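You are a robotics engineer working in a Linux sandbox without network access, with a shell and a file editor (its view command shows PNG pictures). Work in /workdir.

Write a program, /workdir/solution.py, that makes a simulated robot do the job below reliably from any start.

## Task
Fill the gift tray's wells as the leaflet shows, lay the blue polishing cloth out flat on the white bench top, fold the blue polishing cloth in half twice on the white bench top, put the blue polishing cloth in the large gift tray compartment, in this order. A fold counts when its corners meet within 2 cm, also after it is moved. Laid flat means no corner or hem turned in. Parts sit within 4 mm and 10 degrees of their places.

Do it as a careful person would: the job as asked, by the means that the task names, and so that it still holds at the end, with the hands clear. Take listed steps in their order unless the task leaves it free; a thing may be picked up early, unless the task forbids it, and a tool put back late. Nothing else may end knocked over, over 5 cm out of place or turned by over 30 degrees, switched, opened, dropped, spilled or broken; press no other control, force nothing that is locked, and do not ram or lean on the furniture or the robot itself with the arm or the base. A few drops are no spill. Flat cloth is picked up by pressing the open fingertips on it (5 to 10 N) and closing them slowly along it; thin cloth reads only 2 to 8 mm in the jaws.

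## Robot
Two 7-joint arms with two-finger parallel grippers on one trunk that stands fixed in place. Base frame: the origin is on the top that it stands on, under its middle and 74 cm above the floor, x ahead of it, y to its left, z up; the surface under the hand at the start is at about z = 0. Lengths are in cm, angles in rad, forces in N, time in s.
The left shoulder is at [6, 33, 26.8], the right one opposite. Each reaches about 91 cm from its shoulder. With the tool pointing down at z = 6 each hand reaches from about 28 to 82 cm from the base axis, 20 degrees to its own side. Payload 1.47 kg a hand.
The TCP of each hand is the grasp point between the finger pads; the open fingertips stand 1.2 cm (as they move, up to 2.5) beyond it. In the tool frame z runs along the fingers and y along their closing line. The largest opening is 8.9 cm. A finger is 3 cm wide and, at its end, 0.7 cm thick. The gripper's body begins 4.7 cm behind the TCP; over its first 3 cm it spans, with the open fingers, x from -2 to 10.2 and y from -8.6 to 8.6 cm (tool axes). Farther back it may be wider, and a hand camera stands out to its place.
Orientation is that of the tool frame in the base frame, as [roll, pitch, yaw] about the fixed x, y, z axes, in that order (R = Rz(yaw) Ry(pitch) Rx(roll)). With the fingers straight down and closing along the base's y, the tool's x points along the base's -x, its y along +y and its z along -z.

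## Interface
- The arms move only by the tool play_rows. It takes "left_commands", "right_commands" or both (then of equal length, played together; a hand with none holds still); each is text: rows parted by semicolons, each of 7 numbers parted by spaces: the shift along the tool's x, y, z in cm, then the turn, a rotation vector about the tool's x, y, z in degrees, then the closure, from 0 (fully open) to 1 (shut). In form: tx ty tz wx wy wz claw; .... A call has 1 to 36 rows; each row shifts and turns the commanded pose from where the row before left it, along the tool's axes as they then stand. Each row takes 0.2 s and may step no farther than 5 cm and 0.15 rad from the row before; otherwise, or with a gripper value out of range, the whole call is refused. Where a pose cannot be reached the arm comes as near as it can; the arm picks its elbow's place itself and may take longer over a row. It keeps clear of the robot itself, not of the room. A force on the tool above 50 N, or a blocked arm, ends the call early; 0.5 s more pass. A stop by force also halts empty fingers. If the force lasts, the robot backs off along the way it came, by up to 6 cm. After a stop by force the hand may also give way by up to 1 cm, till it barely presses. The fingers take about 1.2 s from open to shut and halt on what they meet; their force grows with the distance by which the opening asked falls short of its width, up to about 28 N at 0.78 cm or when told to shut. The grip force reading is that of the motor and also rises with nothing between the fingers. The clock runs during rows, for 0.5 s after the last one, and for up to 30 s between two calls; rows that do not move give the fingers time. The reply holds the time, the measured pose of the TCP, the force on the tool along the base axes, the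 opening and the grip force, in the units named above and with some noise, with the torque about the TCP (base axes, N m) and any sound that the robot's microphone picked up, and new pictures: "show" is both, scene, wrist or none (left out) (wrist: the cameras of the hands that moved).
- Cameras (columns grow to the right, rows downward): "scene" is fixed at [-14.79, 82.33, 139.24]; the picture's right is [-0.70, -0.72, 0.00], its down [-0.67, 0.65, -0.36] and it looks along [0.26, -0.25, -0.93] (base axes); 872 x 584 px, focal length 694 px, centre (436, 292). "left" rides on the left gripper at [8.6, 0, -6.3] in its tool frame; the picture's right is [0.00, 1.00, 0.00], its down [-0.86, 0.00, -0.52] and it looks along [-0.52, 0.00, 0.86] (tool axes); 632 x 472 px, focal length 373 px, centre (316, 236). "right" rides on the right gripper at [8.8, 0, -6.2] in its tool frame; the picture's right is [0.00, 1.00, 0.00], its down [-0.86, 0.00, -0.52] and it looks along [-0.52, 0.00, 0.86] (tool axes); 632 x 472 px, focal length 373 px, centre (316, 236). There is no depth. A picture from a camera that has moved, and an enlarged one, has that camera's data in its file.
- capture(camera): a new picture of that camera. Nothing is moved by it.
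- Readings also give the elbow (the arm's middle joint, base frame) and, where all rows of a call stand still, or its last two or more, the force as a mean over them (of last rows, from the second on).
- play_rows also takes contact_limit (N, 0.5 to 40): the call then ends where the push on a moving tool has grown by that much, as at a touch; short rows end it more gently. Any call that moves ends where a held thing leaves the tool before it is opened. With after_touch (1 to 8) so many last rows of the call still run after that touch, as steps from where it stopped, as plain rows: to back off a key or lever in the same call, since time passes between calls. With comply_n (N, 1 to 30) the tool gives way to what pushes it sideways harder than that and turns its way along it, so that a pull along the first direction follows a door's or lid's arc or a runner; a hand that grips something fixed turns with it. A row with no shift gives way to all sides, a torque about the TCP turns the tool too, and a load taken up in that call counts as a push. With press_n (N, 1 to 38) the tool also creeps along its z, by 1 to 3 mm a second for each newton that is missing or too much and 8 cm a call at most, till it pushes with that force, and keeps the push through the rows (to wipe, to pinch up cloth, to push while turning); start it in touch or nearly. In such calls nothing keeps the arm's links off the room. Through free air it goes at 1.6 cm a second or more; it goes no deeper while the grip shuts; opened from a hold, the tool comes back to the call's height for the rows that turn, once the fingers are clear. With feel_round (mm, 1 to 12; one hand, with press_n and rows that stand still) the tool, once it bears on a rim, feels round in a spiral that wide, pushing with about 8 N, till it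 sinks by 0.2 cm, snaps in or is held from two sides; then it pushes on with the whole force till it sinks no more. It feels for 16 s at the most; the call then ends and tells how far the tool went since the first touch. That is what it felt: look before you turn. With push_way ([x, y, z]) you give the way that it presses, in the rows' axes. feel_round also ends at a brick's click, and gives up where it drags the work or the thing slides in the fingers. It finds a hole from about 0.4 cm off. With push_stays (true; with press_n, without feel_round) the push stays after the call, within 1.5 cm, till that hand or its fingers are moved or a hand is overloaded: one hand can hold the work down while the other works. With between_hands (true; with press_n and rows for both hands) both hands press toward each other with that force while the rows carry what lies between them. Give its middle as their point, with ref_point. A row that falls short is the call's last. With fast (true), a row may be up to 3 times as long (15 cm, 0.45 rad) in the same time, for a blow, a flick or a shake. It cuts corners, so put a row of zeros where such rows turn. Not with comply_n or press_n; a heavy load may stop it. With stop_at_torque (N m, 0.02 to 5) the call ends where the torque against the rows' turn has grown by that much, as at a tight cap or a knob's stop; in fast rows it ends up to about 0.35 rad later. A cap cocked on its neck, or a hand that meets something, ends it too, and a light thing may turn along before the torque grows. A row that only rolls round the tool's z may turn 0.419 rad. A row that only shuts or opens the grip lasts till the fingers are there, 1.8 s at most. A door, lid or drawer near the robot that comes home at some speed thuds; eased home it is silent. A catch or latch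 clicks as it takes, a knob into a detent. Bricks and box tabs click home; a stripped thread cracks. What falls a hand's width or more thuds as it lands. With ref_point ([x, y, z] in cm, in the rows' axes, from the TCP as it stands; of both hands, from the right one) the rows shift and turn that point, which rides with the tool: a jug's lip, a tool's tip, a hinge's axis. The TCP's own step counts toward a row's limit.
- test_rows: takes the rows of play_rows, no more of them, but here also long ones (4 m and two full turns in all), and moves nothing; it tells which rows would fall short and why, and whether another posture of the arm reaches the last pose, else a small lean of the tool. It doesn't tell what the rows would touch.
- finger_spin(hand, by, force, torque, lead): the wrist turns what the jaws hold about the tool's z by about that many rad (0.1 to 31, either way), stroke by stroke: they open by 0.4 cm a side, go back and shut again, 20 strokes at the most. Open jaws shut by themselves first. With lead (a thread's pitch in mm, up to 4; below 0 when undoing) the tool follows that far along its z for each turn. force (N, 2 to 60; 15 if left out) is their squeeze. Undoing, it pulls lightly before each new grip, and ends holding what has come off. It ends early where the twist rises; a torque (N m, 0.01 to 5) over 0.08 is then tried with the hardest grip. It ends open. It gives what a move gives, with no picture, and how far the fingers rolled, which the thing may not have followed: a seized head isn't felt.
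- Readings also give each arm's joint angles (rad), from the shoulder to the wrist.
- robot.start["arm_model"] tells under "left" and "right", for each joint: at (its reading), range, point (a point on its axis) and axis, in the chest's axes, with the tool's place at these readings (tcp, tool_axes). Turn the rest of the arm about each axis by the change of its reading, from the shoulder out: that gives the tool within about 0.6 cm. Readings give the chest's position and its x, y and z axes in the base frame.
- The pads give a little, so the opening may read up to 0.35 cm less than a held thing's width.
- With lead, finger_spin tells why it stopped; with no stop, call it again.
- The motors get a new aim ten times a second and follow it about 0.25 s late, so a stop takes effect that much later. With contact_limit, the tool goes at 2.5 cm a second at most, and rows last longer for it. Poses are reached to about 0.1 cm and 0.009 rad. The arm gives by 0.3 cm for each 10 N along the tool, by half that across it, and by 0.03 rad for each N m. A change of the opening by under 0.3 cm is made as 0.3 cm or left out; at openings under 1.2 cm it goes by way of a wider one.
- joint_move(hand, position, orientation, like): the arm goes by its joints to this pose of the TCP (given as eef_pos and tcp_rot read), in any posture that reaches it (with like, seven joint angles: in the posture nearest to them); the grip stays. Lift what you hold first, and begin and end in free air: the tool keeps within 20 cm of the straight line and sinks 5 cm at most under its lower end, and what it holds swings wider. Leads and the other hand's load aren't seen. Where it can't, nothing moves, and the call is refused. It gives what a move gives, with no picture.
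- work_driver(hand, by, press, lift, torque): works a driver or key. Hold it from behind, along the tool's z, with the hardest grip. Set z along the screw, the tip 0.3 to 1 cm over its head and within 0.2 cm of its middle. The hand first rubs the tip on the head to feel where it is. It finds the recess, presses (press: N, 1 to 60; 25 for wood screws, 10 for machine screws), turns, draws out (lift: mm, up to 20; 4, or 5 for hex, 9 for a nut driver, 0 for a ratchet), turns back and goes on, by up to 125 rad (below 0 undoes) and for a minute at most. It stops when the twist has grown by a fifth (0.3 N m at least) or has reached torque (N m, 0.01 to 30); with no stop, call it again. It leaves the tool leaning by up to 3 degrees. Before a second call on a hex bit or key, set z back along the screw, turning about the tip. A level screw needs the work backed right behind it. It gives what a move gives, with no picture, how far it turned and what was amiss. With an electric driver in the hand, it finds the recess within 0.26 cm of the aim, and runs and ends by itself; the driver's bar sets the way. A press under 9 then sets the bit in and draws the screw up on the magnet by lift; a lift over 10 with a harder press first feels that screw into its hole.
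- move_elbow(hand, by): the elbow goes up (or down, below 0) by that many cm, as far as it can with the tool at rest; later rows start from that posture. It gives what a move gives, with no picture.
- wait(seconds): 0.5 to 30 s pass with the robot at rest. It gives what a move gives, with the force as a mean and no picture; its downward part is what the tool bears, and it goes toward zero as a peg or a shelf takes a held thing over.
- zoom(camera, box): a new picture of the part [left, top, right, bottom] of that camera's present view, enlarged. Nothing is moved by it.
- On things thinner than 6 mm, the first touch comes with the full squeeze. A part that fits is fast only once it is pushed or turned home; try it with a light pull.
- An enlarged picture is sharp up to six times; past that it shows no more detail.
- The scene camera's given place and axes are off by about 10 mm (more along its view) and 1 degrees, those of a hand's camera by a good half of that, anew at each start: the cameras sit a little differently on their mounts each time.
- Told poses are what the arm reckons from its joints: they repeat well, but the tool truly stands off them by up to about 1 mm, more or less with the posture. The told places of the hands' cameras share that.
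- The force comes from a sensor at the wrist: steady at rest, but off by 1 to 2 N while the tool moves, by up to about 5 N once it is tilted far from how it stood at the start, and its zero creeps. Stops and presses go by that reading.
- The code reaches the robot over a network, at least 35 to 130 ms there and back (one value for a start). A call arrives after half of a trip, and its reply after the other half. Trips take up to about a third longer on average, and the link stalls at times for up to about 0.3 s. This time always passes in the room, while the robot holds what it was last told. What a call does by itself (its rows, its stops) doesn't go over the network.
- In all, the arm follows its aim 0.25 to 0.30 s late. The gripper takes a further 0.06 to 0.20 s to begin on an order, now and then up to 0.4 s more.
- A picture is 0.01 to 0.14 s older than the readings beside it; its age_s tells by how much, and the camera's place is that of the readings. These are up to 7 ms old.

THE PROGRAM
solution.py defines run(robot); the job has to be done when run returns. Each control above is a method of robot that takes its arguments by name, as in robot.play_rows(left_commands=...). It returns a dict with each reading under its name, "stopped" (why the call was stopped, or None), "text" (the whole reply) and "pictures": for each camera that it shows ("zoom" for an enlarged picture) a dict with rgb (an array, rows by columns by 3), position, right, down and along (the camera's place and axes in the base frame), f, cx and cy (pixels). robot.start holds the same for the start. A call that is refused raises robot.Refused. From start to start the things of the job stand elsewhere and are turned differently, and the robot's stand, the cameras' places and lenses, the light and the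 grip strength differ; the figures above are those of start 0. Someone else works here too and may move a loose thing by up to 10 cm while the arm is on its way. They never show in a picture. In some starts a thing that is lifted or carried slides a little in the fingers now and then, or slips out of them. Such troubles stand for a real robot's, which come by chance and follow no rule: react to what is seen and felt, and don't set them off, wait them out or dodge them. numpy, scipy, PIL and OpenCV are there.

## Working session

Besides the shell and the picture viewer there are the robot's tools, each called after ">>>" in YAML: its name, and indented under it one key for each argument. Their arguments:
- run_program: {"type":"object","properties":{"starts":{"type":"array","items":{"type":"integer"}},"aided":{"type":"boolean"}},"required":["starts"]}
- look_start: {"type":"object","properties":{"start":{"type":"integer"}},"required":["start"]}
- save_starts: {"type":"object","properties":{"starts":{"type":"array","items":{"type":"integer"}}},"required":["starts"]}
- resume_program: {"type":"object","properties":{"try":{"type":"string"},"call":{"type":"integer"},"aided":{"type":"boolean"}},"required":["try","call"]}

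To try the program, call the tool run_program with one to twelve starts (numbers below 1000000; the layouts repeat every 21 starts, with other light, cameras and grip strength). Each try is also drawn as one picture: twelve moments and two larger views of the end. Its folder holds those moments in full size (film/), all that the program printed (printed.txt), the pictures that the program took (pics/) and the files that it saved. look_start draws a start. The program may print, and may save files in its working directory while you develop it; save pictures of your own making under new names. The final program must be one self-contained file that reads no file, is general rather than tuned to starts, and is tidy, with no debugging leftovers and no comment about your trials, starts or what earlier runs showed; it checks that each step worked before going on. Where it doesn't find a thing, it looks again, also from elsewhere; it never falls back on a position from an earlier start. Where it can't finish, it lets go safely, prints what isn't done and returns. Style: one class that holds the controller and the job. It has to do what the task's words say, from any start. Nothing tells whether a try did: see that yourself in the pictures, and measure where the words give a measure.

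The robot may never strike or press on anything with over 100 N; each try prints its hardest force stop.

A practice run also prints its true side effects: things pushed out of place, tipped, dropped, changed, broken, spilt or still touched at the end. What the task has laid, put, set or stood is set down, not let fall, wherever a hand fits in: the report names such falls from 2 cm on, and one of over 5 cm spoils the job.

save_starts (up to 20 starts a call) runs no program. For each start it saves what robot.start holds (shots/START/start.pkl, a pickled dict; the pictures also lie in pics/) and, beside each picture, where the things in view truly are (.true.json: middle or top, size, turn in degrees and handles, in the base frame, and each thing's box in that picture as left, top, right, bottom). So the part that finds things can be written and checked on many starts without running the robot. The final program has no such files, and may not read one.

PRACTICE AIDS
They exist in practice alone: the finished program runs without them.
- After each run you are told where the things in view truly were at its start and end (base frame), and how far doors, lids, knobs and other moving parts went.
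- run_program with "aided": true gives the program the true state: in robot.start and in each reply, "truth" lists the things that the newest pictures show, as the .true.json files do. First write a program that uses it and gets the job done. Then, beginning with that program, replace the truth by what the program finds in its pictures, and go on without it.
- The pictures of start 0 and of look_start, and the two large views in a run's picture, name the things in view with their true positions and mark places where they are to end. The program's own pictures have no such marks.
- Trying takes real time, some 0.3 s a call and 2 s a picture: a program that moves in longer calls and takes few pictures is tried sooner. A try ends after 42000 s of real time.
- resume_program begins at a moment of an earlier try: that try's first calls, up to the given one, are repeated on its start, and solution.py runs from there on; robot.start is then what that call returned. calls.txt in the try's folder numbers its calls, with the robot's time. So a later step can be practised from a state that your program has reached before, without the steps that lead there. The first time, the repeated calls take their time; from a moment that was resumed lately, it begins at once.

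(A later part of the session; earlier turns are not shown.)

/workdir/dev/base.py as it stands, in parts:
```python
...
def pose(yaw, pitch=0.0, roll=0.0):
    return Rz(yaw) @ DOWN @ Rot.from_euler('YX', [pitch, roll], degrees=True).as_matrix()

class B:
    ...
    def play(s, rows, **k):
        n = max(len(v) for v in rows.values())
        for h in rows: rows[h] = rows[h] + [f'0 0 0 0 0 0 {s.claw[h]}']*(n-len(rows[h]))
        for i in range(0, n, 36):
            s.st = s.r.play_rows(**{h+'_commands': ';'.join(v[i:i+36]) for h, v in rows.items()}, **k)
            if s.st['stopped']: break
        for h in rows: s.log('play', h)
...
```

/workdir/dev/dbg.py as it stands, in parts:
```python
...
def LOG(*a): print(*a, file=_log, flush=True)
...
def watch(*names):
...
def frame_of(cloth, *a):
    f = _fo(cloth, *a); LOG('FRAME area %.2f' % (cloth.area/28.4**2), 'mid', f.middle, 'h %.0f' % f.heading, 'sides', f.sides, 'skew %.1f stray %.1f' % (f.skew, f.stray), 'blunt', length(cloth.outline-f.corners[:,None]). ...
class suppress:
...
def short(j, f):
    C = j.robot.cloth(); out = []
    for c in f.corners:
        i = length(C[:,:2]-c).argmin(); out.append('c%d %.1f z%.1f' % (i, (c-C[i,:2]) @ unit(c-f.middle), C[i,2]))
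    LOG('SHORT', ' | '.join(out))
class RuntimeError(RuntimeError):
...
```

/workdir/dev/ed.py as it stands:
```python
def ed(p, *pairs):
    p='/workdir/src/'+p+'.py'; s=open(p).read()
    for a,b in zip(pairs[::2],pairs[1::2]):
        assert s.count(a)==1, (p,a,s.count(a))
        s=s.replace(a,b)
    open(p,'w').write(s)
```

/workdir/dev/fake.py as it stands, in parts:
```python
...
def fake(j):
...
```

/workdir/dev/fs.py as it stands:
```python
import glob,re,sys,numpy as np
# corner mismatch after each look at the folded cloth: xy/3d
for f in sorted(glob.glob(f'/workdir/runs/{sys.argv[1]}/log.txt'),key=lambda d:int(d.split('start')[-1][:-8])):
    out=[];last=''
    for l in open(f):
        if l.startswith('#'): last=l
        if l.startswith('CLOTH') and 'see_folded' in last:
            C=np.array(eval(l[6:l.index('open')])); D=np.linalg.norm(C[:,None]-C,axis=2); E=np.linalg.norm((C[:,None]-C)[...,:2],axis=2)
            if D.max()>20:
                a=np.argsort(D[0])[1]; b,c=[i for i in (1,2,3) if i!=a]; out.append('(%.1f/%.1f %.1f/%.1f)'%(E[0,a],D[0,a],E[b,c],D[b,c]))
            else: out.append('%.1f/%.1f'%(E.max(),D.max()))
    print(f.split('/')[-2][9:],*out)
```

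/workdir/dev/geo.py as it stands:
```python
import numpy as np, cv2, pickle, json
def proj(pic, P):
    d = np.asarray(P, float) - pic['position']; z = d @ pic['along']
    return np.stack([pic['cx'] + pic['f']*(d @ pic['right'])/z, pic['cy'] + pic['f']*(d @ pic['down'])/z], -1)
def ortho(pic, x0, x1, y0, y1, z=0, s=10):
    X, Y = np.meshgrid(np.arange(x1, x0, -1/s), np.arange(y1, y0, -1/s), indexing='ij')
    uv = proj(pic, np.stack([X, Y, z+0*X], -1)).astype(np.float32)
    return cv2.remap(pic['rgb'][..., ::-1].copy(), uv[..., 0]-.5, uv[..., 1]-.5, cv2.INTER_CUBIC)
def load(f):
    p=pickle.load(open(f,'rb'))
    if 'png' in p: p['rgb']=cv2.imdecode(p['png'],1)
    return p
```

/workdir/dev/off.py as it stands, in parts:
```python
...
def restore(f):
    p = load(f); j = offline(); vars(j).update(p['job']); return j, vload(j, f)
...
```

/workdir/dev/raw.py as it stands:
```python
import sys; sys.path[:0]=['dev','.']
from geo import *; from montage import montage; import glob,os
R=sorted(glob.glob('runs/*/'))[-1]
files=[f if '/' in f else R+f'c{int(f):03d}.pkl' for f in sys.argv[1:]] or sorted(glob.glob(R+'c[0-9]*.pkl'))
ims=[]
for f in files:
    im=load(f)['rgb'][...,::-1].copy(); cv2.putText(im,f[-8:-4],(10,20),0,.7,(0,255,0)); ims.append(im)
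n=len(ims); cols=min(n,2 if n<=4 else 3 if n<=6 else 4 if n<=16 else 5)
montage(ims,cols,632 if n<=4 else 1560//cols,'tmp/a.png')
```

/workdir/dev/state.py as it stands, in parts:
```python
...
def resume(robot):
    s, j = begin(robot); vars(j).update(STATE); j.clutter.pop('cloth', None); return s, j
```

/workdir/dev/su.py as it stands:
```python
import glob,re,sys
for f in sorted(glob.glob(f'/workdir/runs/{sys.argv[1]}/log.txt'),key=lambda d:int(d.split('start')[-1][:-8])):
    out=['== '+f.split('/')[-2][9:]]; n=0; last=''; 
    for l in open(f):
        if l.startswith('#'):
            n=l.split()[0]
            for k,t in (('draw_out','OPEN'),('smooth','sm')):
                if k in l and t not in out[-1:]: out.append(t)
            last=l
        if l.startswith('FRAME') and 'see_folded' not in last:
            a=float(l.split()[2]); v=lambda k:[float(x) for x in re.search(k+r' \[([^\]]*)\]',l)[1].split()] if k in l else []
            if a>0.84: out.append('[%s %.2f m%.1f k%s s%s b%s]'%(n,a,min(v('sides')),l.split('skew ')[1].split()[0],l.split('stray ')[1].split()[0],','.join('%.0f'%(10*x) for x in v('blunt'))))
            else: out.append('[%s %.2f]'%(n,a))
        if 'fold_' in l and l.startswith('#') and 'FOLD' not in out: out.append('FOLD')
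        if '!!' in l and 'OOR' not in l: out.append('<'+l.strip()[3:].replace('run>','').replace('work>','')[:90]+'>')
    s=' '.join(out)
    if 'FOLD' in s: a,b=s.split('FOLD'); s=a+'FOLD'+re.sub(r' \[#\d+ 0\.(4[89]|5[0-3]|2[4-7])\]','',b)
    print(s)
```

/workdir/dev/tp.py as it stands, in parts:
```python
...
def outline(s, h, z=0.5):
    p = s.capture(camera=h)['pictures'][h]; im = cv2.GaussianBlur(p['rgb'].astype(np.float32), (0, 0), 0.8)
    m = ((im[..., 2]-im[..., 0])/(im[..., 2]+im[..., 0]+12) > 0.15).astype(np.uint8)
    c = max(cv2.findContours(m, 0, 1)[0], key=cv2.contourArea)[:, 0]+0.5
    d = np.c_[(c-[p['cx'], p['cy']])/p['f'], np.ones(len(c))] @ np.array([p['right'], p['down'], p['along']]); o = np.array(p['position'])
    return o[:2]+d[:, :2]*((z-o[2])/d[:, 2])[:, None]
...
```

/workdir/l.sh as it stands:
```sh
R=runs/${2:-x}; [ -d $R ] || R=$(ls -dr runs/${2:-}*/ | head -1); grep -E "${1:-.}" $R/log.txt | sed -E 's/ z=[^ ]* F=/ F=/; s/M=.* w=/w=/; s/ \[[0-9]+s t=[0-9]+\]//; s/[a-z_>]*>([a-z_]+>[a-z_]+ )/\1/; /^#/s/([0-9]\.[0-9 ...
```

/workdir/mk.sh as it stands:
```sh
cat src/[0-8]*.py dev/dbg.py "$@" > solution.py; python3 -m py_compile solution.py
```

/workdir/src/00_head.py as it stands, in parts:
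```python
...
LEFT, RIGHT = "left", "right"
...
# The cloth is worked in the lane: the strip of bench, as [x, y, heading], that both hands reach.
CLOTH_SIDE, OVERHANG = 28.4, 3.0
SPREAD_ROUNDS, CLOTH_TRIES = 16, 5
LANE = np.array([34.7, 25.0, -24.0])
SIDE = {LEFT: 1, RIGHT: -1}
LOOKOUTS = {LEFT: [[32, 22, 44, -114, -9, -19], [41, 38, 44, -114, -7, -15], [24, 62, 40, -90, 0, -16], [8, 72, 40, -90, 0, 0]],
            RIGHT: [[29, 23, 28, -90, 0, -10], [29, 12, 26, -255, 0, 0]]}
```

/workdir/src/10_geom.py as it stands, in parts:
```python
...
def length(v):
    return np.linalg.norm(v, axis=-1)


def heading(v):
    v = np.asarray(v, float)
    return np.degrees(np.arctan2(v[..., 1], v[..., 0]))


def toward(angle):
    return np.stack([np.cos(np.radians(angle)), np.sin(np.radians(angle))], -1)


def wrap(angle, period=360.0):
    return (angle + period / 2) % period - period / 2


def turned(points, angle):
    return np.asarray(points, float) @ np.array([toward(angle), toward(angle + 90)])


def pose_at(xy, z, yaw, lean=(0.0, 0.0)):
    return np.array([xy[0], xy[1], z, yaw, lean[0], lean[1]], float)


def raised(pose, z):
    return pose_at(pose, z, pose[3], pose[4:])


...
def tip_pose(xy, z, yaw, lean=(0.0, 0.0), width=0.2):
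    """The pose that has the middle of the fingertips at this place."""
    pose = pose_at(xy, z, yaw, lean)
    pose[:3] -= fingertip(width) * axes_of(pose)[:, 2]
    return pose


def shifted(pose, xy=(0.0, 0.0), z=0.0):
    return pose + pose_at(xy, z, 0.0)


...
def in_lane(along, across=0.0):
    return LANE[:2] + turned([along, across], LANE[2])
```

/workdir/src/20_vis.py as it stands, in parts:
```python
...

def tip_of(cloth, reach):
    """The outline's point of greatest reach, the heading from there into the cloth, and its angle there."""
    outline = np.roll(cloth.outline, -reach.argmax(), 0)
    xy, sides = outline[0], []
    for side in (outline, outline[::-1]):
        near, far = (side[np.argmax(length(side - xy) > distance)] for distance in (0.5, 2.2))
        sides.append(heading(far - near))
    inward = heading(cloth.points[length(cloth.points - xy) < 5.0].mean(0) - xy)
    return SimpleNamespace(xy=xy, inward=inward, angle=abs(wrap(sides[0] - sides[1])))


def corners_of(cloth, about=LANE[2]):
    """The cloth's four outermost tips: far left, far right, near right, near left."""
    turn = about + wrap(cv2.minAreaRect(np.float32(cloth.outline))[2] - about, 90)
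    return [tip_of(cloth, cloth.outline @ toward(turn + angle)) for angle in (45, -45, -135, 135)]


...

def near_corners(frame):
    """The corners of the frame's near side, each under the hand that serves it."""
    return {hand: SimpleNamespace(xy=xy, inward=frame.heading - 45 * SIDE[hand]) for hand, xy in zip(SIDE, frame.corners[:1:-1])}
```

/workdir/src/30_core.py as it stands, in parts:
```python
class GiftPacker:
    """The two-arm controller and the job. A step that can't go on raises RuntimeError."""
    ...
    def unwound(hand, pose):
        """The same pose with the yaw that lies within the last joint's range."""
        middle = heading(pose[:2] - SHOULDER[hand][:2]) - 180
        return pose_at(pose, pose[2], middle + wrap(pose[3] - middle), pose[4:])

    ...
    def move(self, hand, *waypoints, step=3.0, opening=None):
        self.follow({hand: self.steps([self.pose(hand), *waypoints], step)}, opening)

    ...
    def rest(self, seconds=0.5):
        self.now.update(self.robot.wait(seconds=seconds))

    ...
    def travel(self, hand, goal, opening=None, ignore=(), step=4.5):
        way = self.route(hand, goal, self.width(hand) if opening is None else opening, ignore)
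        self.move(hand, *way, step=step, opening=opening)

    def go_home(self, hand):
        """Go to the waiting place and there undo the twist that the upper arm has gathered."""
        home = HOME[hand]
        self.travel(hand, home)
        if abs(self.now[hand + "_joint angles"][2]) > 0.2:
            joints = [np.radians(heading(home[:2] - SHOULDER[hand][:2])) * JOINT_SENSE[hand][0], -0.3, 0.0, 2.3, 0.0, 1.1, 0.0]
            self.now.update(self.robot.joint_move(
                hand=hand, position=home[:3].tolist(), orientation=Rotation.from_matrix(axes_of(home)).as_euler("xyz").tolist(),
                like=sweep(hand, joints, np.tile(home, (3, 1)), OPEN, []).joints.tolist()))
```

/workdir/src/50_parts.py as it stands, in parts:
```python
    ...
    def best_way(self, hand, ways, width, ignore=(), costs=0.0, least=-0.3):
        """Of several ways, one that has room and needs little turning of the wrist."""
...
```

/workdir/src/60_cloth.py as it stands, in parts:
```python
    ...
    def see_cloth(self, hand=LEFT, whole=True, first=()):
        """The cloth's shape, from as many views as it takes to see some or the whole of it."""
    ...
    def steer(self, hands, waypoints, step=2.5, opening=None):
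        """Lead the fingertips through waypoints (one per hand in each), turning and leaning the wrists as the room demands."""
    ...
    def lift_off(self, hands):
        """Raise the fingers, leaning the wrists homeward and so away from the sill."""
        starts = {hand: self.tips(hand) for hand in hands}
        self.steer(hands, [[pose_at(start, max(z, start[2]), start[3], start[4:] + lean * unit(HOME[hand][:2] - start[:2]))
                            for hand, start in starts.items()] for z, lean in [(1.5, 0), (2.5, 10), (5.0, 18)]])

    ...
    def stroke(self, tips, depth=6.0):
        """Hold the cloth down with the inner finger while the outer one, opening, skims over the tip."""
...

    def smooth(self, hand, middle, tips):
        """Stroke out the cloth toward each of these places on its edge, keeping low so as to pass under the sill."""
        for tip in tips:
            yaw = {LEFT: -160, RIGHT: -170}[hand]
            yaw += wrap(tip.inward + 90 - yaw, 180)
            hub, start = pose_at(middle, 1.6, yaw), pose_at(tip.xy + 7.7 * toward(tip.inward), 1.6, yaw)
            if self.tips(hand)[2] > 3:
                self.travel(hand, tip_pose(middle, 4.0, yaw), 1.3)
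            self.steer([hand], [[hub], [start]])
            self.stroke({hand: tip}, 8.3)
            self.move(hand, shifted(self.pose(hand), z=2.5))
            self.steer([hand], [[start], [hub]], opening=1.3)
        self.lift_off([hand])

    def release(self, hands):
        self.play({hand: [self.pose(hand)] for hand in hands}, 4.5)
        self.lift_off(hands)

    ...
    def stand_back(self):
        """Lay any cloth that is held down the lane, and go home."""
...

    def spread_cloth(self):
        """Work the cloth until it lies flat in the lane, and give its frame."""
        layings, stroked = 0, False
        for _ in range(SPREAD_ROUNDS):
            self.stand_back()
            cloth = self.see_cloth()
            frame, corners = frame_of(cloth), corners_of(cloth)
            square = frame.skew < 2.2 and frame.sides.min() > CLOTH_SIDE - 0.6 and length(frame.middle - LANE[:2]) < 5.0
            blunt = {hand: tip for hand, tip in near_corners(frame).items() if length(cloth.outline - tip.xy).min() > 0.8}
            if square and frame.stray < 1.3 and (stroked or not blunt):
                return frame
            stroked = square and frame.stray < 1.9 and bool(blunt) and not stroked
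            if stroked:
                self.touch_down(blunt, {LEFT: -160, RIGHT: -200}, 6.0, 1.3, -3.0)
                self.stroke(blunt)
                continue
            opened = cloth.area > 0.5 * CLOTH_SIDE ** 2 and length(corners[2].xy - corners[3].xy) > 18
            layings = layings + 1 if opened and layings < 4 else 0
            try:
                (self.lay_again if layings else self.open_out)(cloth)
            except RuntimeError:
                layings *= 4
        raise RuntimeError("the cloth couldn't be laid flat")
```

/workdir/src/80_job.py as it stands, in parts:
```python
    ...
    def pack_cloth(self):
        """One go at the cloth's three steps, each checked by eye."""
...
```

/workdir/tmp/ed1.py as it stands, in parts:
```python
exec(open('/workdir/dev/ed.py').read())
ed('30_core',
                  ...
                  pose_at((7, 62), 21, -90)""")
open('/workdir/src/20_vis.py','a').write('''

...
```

```bash
cd /workdir; sh l.sh 'FRAME|!!|FAIL'; python3 dev/cf.py '084_*' :6 400 see_cloth 3
```

```text
FRAME area 0.92 mid [34.28 26.19] h -27 sides [28.7 26.4 29.26 24.94] skew 1.9 stray 1.3 blunt [0.53 0.09 0.58 0.46]
FRAME area 0.94 mid [34.59 25.99] h -27 sides [28.25 26.94 29.49 25.13] skew 2.5 stray 1.8 blunt [0.69 0.22 0.54 0.45]
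FRAME area 1.02 mid [35.81 25.3 ] h -27 sides [28.34 28.85 29.42 28.88] skew 1.3 stray 1.5 blunt [1.51 0.15 0.52 0.49]
FRAME area 1.02 mid [35.77 25.36] h -27 sides [28.28 28.78 29.48 28.62] skew 1.5 stray 1.3 blunt [1.29 0.04 0.59 0.55]
FRAME area 1.04 mid [36.53 25.23] h -28 sides [28.69 28.95 29.37 29.1 ] skew 0.9 stray 1.5 blunt [1.49 0.09 0.53 0.53]
FRAME area 1.04 mid [36.69 25.26] h -29 sides [28.62 28.97 29.53 28.77] skew 0.8 stray 0.6 blunt [0.52 0.07 0.61 0.38]
```

View /workdir/tmp/a.png

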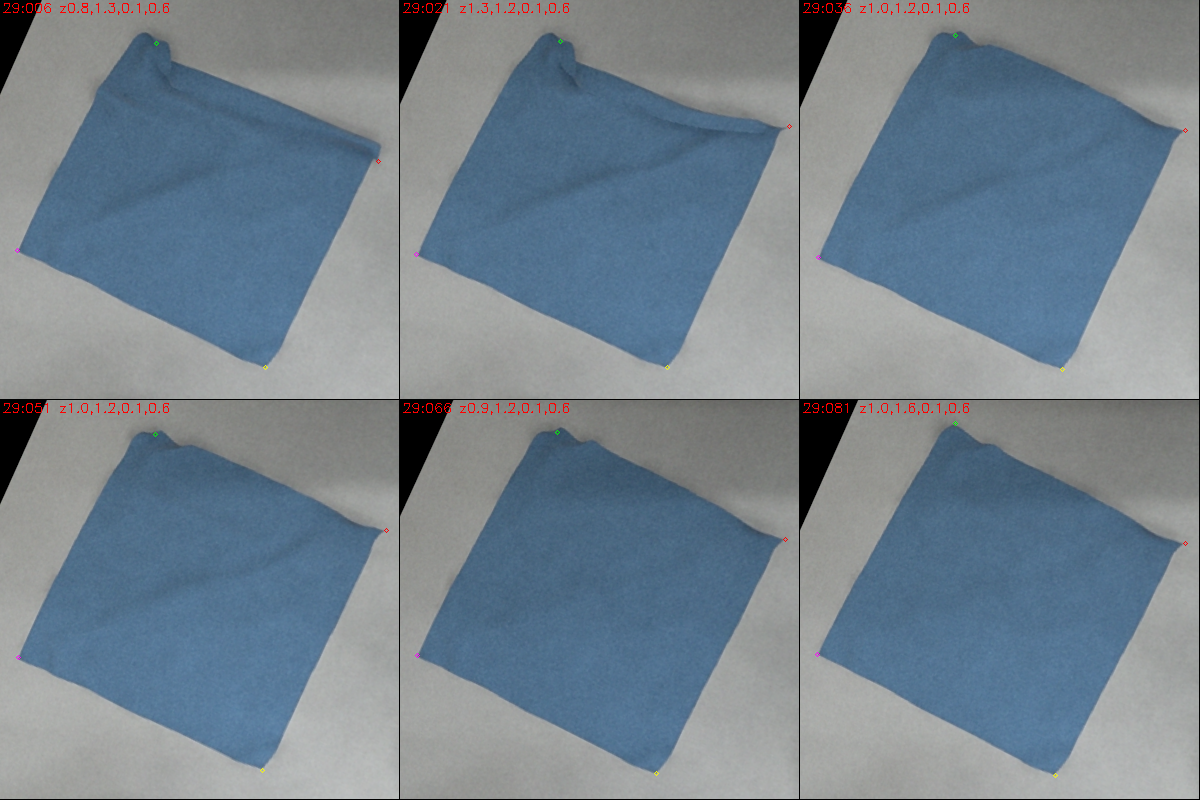

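```bash
cd /workdir && python3 - <<'E'
exec(open('dev/ed.py').read())
s=open('src/20_vis.py').read()
a=s.index('def tip_of'); b=s.index('def corners_of')
s=s[:a]+'''def tip_of(cloth, reach):
    """The outline's point of greatest reach, and the heading from there into the cloth."""
    xy = cloth.outline[reach.argmax()]
    return SimpleNamespace(xy=xy, inward=heading(cloth.points[length(cloth.points - xy) < 5.0].mean(0) - xy))


'''+s[b:]
s=s[:s.index('def near_corners')]+'''def flaws_of(cloth, turn):
    """Where the hem or the corner that lies this way is turned in, worst first: the places it should reach, and what it lacks."""
    frame, flaws = frame_of(cloth), []
    way = frame.heading + turn
    if turn % 90:
        corner = frame.corners[np.argmax(frame.corners @ toward(way))]
        lack = length(cloth.outline - corner).min()
        flaws.append((lack, corner - lack * toward(way)))
    else:
        along, across = turned(cloth.outline, -way).T
        _, low, high, _ = np.sort(frame.corners @ toward(way + 90))
        for station in np.linspace(low + 2.2, high - 2.2, 5):
            ends = along[np.argsort(abs(across - station))[:16]]
            flaws.append((CLOTH_SIDE - np.ptp(ends), turned([ends.max(), station], way)))
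    return [SimpleNamespace(xy=edge + min(lack, 6.6 - lack) * toward(way), inward=way + 180, lack=lack)
            for lack, edge in sorted(flaws, key=lambda flaw: -flaw[0]) if lack > 0.7]
'''
open('src/20_vis.py','w').write(s)
s=open('src/60_cloth.py').read()
a=s.index('    def smooth'); b=s.index('    def release')
s=s[:a]+s[b:]
a=s.index('    def spread_cloth')
s=s[:a]+'''    def smooth(self, flaw):
        """Stroke out a turned-in edge, coming in low from the middle of the lane so as to pass under the sill."""
        hand = RIGHT if max(flaw.xy + 4 * toward(flaw.inward)) < 30 else LEFT
        hub, start, end = in_lane(-1.5), *(flaw.xy + inside * toward(flaw.inward) for inside in (7.7, 3.9))
        yaws = [self.unwound(hand, pose_at(start, 0, flaw.inward + turn))[3] for turn in (-90, 90)]
        above = self.best_way(hand, [[tip_pose(xy, z, yaw) for xy, z in [(hub, 4), (hub, 2), (start, 1), (end, 0)]] for yaw in yaws], 1.3)[0]
        self.travel(hand, above, 1.3)
        way = [[pose_at(hub, 2.4, above[3])], [pose_at(start, 1.6, above[3])]]
        self.steer([hand], way)
        try:
            self.stroke({hand: flaw}, 8.3)
            self.move(hand, shifted(self.pose(hand), z=2.7))
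        finally:
            self.steer([hand], way[::-1], opening=1.3)
            self.lift_off([hand])

    def smooth_out(self, cloth):
        """Go round the opened cloth, stroking each turned-in hem and corner for as long as that helps. Gives its new shape."""
        for turn in EDGE_WAYS:
            before = np.inf
            while cloth.area > 0.8 * CLOTH_SIDE ** 2:
                flaws = flaws_of(cloth, turn)
                lack = sum(flaw.lack for flaw in flaws)
                if not 0 < lack < 0.85 * before:
                    break
                for flaw in flaws[:2]:
                    with suppress(RuntimeError):
                        self.smooth(flaw)
                    self.stand_back()
                before, cloth = lack, self.see_cloth()
        return cloth

    def spread_cloth(self):
        """Work the cloth until it lies flat in the lane, and give its frame."""
        layings = 0
        for tolerance in np.linspace(0.9, 1.4, SPREAD_ROUNDS):
            self.stand_back()
            cloth = self.smooth_out(self.see_cloth())
            frame, corners = frame_of(cloth), corners_of(cloth)
            lack = max([frame.stray - 0.3, *(flaw.lack for turn in EDGE_WAYS for flaw in flaws_of(cloth, turn))])
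            if lack < tolerance and frame.skew < 2.2 and length(frame.middle - LANE[:2]) < 5.0:
                return frame
            opened = cloth.area > 0.49 * CLOTH_SIDE ** 2 and length(corners[2].xy - corners[3].xy) > 18
            layings = layings + 1 if opened and layings < (6 if lack < 3 else 3) else 0
            try:
                (self.lay_again if layings else self.open_out)(cloth)
            except RuntimeError:
                layings *= 3
        raise RuntimeError("the cloth couldn't be laid flat")
'''
open('src/60_cloth.py','w').write(s)
ed('00_head','28.4, 3.0','28.7, 3.0','SIDE = {LEFT: 1, RIGHT: -1}\n','SIDE = {LEFT: 1, RIGHT: -1}\nEDGE_WAYS = (0, 90, -90, 180, 45, -45, 135, -135)\n')
ed('30_core','''        self.travel(hand, home)
''','''        if length(self.pose(hand) - home) > 1.5:
            self.travel(hand, home)
''')
E
sed -i "s/cloth.area\/28.4\*\*2/cloth.area\/28.7**2/; s/^    f = _fo(cloth, \*a); LOG('FRAME/    f = _fo(cloth, *a)\n    if hasattr(cloth, 'told'): return f\n    cloth.told = 1; LOG('FRAME/" dev/dbg.py
cat >> dev/dbg.py <<'E'
_sm = GiftPacker.smooth
def _smooth(j, flaw): LOG('SMOOTH %d %.1f' % (round(wrap(flaw.inward+180-LANE[2])/45)*45, flaw.lack)); _sm(j, flaw)
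GiftPacker.smooth = _smooth
E
python3 - <<'E'
s=open('/workdir/dev/su.py').read()
s=s.replace("(('draw_out','OPEN'),('smooth','sm'))","(('draw_out','OPEN'),('lay_again','LAY'))").replace("        if 'fold_' in l","        if l.startswith('SMOOTH'): out.append('%s:%s'%tuple(l.split()[1:]))\n        if 'fold_' in l").replace('a>0.84','a>0.8')
open('/workdir/dev/su.py','w').write(s)
E
cat > tmp/f4.py <<'E'
exec(open('dev/off.py').read()); exec(open('dev/fake.py').read()); GiftPacker.best_way=_bw
import io,contextlib,re
j,v=restore('runs/081_start25/c329.pkl'); fake(j); j.stand_back()
for turn in EDGE_WAYS:
    out=[]
    for ac in ([0] if turn%90 else (-12,-6,0,6,12)):
        flaw=SimpleNamespace(xy=LANE[:2]+turned([20.3 if turn%90 else 14.4,ac],LANE[2]+turn),inward=LANE[2]+turn+180)
        b=io.StringIO()
        with contextlib.redirect_stdout(b):
            try: j.smooth(flaw); e=''
            except RuntimeError as x: e=str(x)
            j.stand_back()
        out.append('%d: %s %s'%(ac,min(map(float,re.findall(r'm=(\S+)',b.getvalue()))),e))
    print(turn,*out,sep=' | ')
E
python3 tmp/f4.py
```

```text
0s _gh>travel m=7.3 [  27   -4   26 -120    0    0]
0s _gh>travel m=3.2 [  32   58   24 -135    0    0]
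0 | -12: 0.5  | -6: -2.0  | 0: -2.4  | 6: -2.4  | 12: -0.5 
90 | -12: -2.1  | -6: -1.3  | 0: 1.8  | 6: 1.4  | 12: 7.3 no room for the left hand
-90 | -12: 3.6  | -6: 3.6  | 0: 2.4  | 6: 1.3  | 12: -2.3 
180 | -12: 1.8  | -6: 0.4  | 0: 3.3  | 6: 3.3  | 12: 3.3 
45 | 0: -2.1 
-45 | 0: -1.2 
135 | 0: 1.0 
-135 | 0: 1.5 
```

```bash
cd /workdir && sed -i 's/self.move(hand, shifted(self.pose(hand), z=2.7))/self.move(hand, raised(self.pose(hand), 4.1))/' src/60_cloth.py && python3 tmp/f4.py | tail -8 && cat > dev/e42.py <<'E'
SAG2=0.3; SPREAD_ROUNDS=5
_fl = GiftPacker.fold_lengthwise
GiftPacker.fold_lengthwise = lambda j, f: (short(j, f), _fl(j, f))
@guarded
def run(robot):
    s, j = resume(robot); watch('fold_lengthwise>steer', 'fold_across>slip_off', 'fold_across>steer', 'lay_in_tray>move')
    j.pack_cloth(); print('DONE')
E
sh mk.sh dev/state.py dev/e42.py
```

```text
0 | -12: 1.3  | -6: 0.4  | 0: 0.3  | 6: 0.1  | 12: 0.2 
90 | -12: -0.6  | -6: 0.2  | 0: 2.1  | 6: 1.4  | 12: 7.3 no room for the left hand
-90 | -12: 3.6  | -6: 3.6  | 0: 2.4  | 6: 1.3  | 12: 0.2 
180 | -12: 1.8  | -6: 0.4  | 0: 3.3  | 6: 3.3  | 12: 3.3 
45 | 0: 0.0 
-45 | 0: 0.6 
135 | 0: 1.1 
-135 | 0: 1.8 
```

>>> resume_program:
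  try: "081_start29"
  call: 260
  aided: true

```text
start 29: the program ran to its end; ended at 1295 s after 320 calls; force stops 0; side effects: none; picture: runs/085_start29/film.png
truly, at the start (base frame, cm): gift tray middle [14.2, 80.5, 1.1], turned -94.0 degrees; napkin ring middle [25.6, 55.0, 1.4], turned -91.0 degrees; thimble middle [38.7, 29.5, 1.4], turned -56.0 degrees; napkin ring middle [37.0, 64.6, 1.4], turned -52.0 degrees; pill pot middle [31.5, 32.2, 1.6], turned -99.0 degrees; polish phial middle [35.2, 48.3, 2.6], turned -126.0 degrees; brooch mount middle [14.2, 96.0, 1.3], turned -99.0 degrees; blue polishing cloth middle [19.5, 44.7, 1.6], its own corners [[13.6, 49.4, 0.1], [9.6, 43.4, 1.0], [29.2, 41.0, 0.1], [22.7, 53.4, 0.1]], 26% lying open; large gift tray compartment top [7.9, 80.9, 0.4], turned -94.0 degrees
truly, at the end (base frame, cm): gift tray middle [14.2, 80.5, 1.1], turned -94.0 degrees; napkin ring middle [21.3, 86.4, 1.9], turned -105.0 degrees; thimble middle [20.8, 79.9, 1.9], turned -70.0 degrees; napkin ring middle [20.3, 73.7, 1.9], turned -67.0 degrees; pill pot middle [27.3, 85.8, 2.1], turned -130.0 degrees; polish phial middle [26.9, 79.4, 3.1], turned -126.0 degrees; brooch mount middle [26.4, 73.1, 1.8], turned -95.0 degrees; blue polishing cloth middle [6.6, 81.1, 1.2], its own corners [[15.1, 85.5, 0.8], [10.7, 86.3, 1.0], [13.7, 87.5, 0.6], [12.7, 86.3, 0.6]], 25% lying open; white bench top top [29.6, 19.2, 0.0], turned -90.0 degrees; large gift tray compartment top [8.0, 80.9, 0.4], turned -94.0 degrees; yellow t-shirt middle [19.9, -7.1, 3.2], its own corners (two of the hem, then the upper outer ends) [[12.0, -7.5, 0.1], [19.2, -6.7, 0.1], [24.8, -16.9, 0.1], [14.4, 0.6, 0.1]], the middle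 of its top edge [28.3, -9.3, 0.5], 20% lying open; leaflet middle [51.9, 72.7, 13.3], turned -87.0 degrees
DONE
```

```bash
cd /workdir; python3 dev/su.py '085_*'; python3 dev/fs.py '085_*'; python3 dev/cf.py '085_*' : 300 see_cloth 5
```

```text
== 29 [#4 0.90 m25.1 k2.1 s1.3 b4,1,5,5] 0:3.6 0:2.8 [#24 0.91 m25.2 k1.4 s1.9 b8,0,6,3] 180:3.3 180:2.8 <RAISE no room for the left hand spread_cloth>smooth_out>_smooth>smooth>best_way> [#36 0.91 m25.3 k1.5 s1.9 b7,1,5,5] 45:0.7 [#48 0.93 m26.0 k1.0 s1.9 b3,1,5,3] LAY [#69 0.96 m26.4 k1.5 s1.6 b1,4,2,6] 0:1.9 0:1.5 [#89 0.96 m26.4 k1.7 s1.7 b2,3,4,5] -180:1.9 -180:1.5 [#109 0.97 m27.2 k0.7 s1.4 b1,4,1,7] -180:1.4 -180:1.4 [#129 0.97 m27.1 k0.9 s1.5 b2,5,1,7] 135:0.7 [#142 0.97 m26.0 k1.0 s1.0 b2,3,3,8] LAY [#163 0.92 m25.5 k1.5 s0.6 b2,0,3,3] 0:2.9 0:2.7 [#183 1.00 m28.3 k1.1 s1.9 b19,3,5,3] 0:0.9 <stopped in row 1 (left hand): the held thing left the tool; the commanded pose is now the > <RAISE stopped in row 1 (left hand): the held thing left the tool; the commanded pose is no> [#195 1.01 m28.6 k0.8 s1.2 b12,2,4,4] 45:1.2 [#208 1.01 m28.7 k0.5 s1.0 b10,2,5,3] 45:1.0 [#220 1.01 m28.7 k0.6 s1.1 b11,3,4,2] FOLD
29 (2.5/3.1 2.6/2.9) (2.4/3.0 2.7/3.2) (2.4/3.0 2.7/3.3) 5.4/5.4 5.3/5.3 4.5/4.5
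```

View /workdir/tmp/a.png

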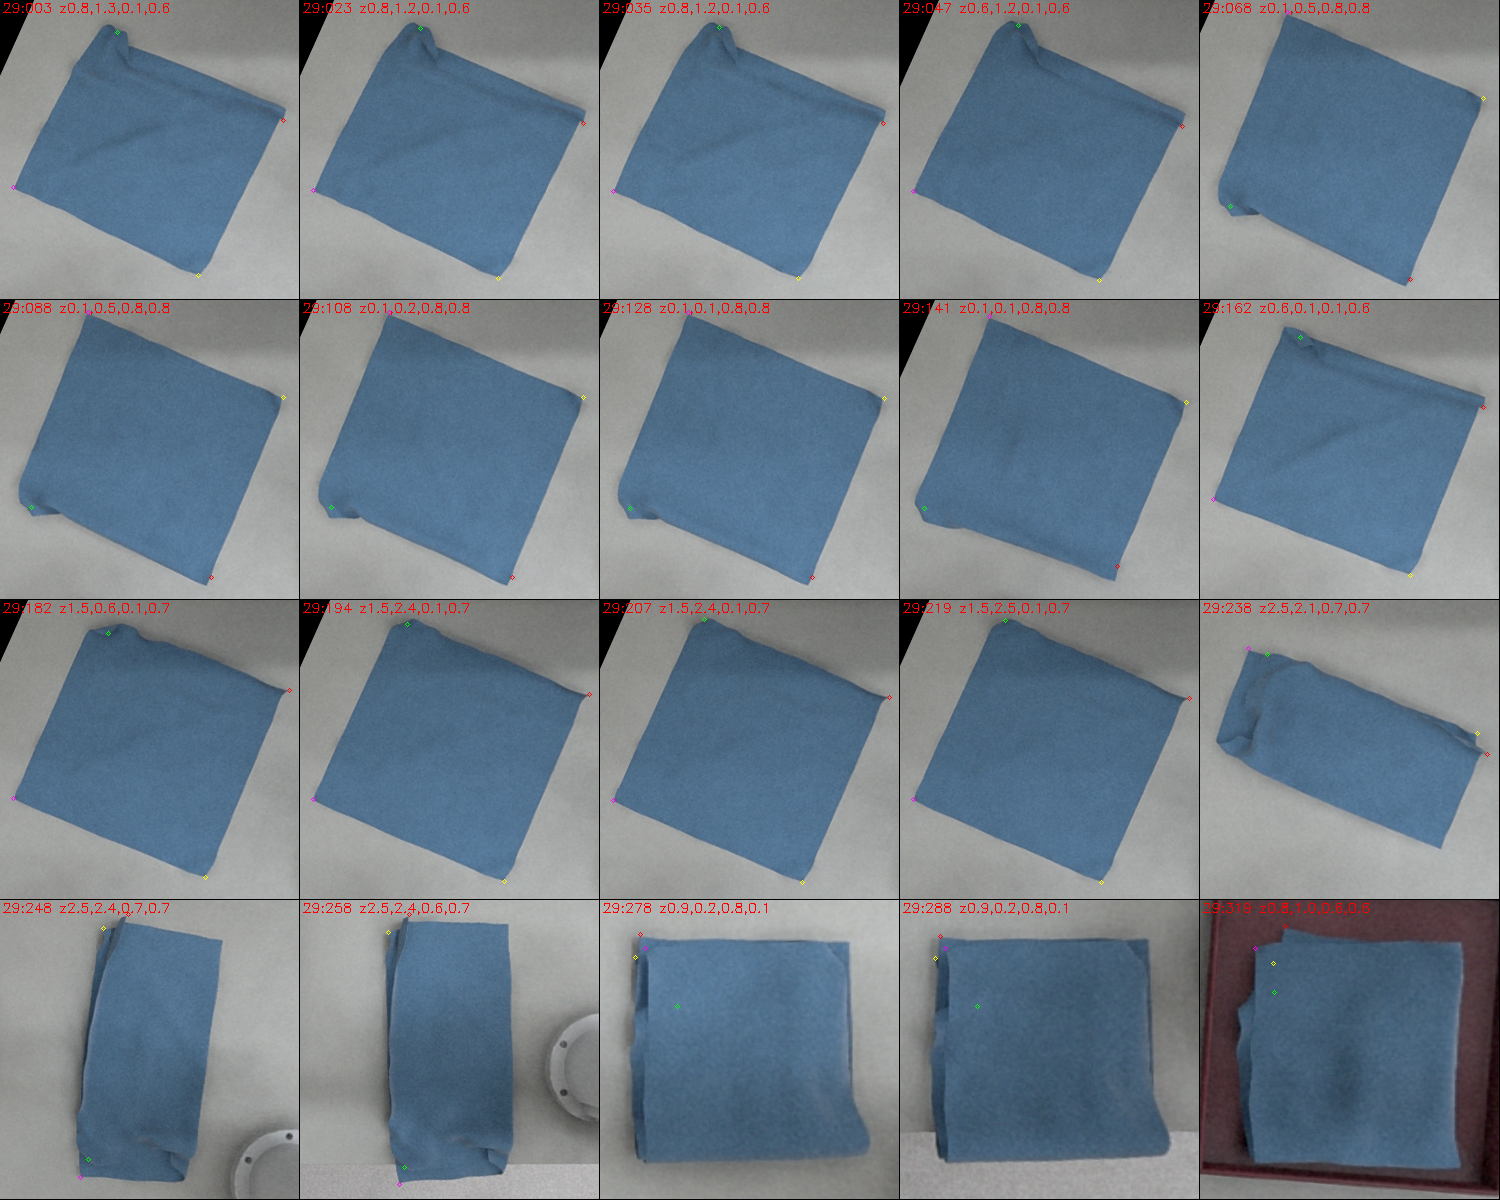

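```bash
cd /workdir && cat > dev/e41.py <<'E'
@guarded
def run(robot):
    s, j = resume(robot)
    j.stand_back(); c = j.see_cloth(); f = frame_of(c)
    for flaw in sorted(flaws_of(c, 0), key=lambda f: f.xy[1]): j.smooth(flaw)
    f = frame_of(j.see_cloth())
    def corner(i):
        C = s.cloth(); return C[length(C[:, :2]-f.corners[i]).argmin()]
    for i, inside, secs in [(0, 1.2, 1), (0, 1.2, 30), (1, 1.2, 1), (1, 2.5, 30)]:
        way = f.heading + (45, -45)[i]; xy = corner(i)[:2] - inside*toward(way); yaw = way - 90
        hub = in_lane(-1.5); j.travel(LEFT, tip_pose(hub, 4, yaw), 1.3)
        W = [[pose_at(hub, 2.4, yaw)], [pose_at(xy-4*toward(way), 1.2, yaw)], [pose_at(xy, 0.8, yaw)]]
        j.steer([LEFT], W, 1.0)
        j.play({LEFT: [j.pose(LEFT)]*10}, press_n=9); j.rest(secs); s.capture(camera='left'); s.cloth()
        j.play({LEFT: [raised(j.pose(LEFT), 4.1)]*3}); j.steer([LEFT], W[1::-1]); j.lift_off([LEFT])
        f = frame_of(j.see_cloth())
E
sh mk.sh dev/state.py dev/e41.py
```

```text
(no output)
```

>>> resume_program:
  try: "081_start29"
  call: 260
  aided: true

```text
start 29: the program ran to its end; ended at 572 s after 32 calls; force stops 0; side effects: none; picture: runs/086_start29/film.png
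truly, at the start (base frame, cm): gift tray middle [14.2, 80.5, 1.1], turned -94.0 degrees; napkin ring middle [25.6, 55.0, 1.4], turned -91.0 degrees; thimble middle [38.7, 29.5, 1.4], turned -56.0 degrees; napkin ring middle [37.0, 64.6, 1.4], turned -52.0 degrees; pill pot middle [31.5, 32.2, 1.6], turned -99.0 degrees; polish phial middle [35.2, 48.3, 2.6], turned -126.0 degrees; brooch mount middle [14.2, 96.0, 1.3], turned -99.0 degrees; blue polishing cloth middle [19.5, 44.7, 1.6], its own corners [[13.6, 49.4, 0.1], [9.6, 43.4, 1.0], [29.2, 41.0, 0.1], [22.7, 53.4, 0.1]], 26% lying open; large gift tray compartment top [7.9, 80.9, 0.4], turned -94.0 degrees
truly, at the end (base frame, cm): gift tray middle [14.2, 80.5, 1.1], turned -94.0 degrees; napkin ring middle [21.3, 86.4, 1.9], turned -105.0 degrees; thimble middle [20.8, 79.9, 1.9], turned -70.0 degrees; napkin ring middle [20.3, 73.7, 1.9], turned -67.0 degrees; pill pot middle [27.3, 85.8, 2.1], turned -130.0 degrees; polish phial middle [26.9, 79.4, 3.1], turned -126.0 degrees; brooch mount middle [26.4, 73.1, 1.8], turned -95.0 degrees; blue polishing cloth middle [36.6, 25.0, 0.2], its own corners [[43.0, 5.4, 0.7], [53.7, 29.8, 1.2], [30.1, 44.7, 0.1], [17.5, 19.0, 0.6]], 98% lying open; white bench top top [29.6, 19.2, 0.0], turned -90.0 degrees; large gift tray compartment top [8.0, 80.9, 0.4], turned -94.0 degrees; yellow t-shirt middle [19.9, -7.1, 3.2], its own corners (two of the hem, then the upper outer ends) [[12.0, -7.5, 0.1], [19.2, -6.7, 0.1], [24.8, -16.9, 0.1], [14.4, 0.6, 0.1]], the middle of its top edge [28.3, -9.3, 0.5], 20% lying open
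FAIL RuntimeError('stopped in row 1 (left hand): the held thing left the tool; the commanded pose is now the measured one')
```

```bash
cd /workdir; sh l.sh 'CLOTH|!!|FAIL' | uniq; python3 dev/raw.py
```

```text
CLOTH [[38.4, 7.5, 0.8], [50.5, 30.5, 1.3], [29.1, 45.1, 0.1], [16.9, 19.2, 0.6]] open 0.88 top 1.5
 !! stopped in row 1 (left hand): the held thing left the tool; the commanded pose is now the measured one
 !! RAISE stopped in row 1 (left hand): the held thing left the tool; the commanded pose is now the measured one run>_smooth>smooth>move>follow
FAIL Traceback (most recent call last):
```

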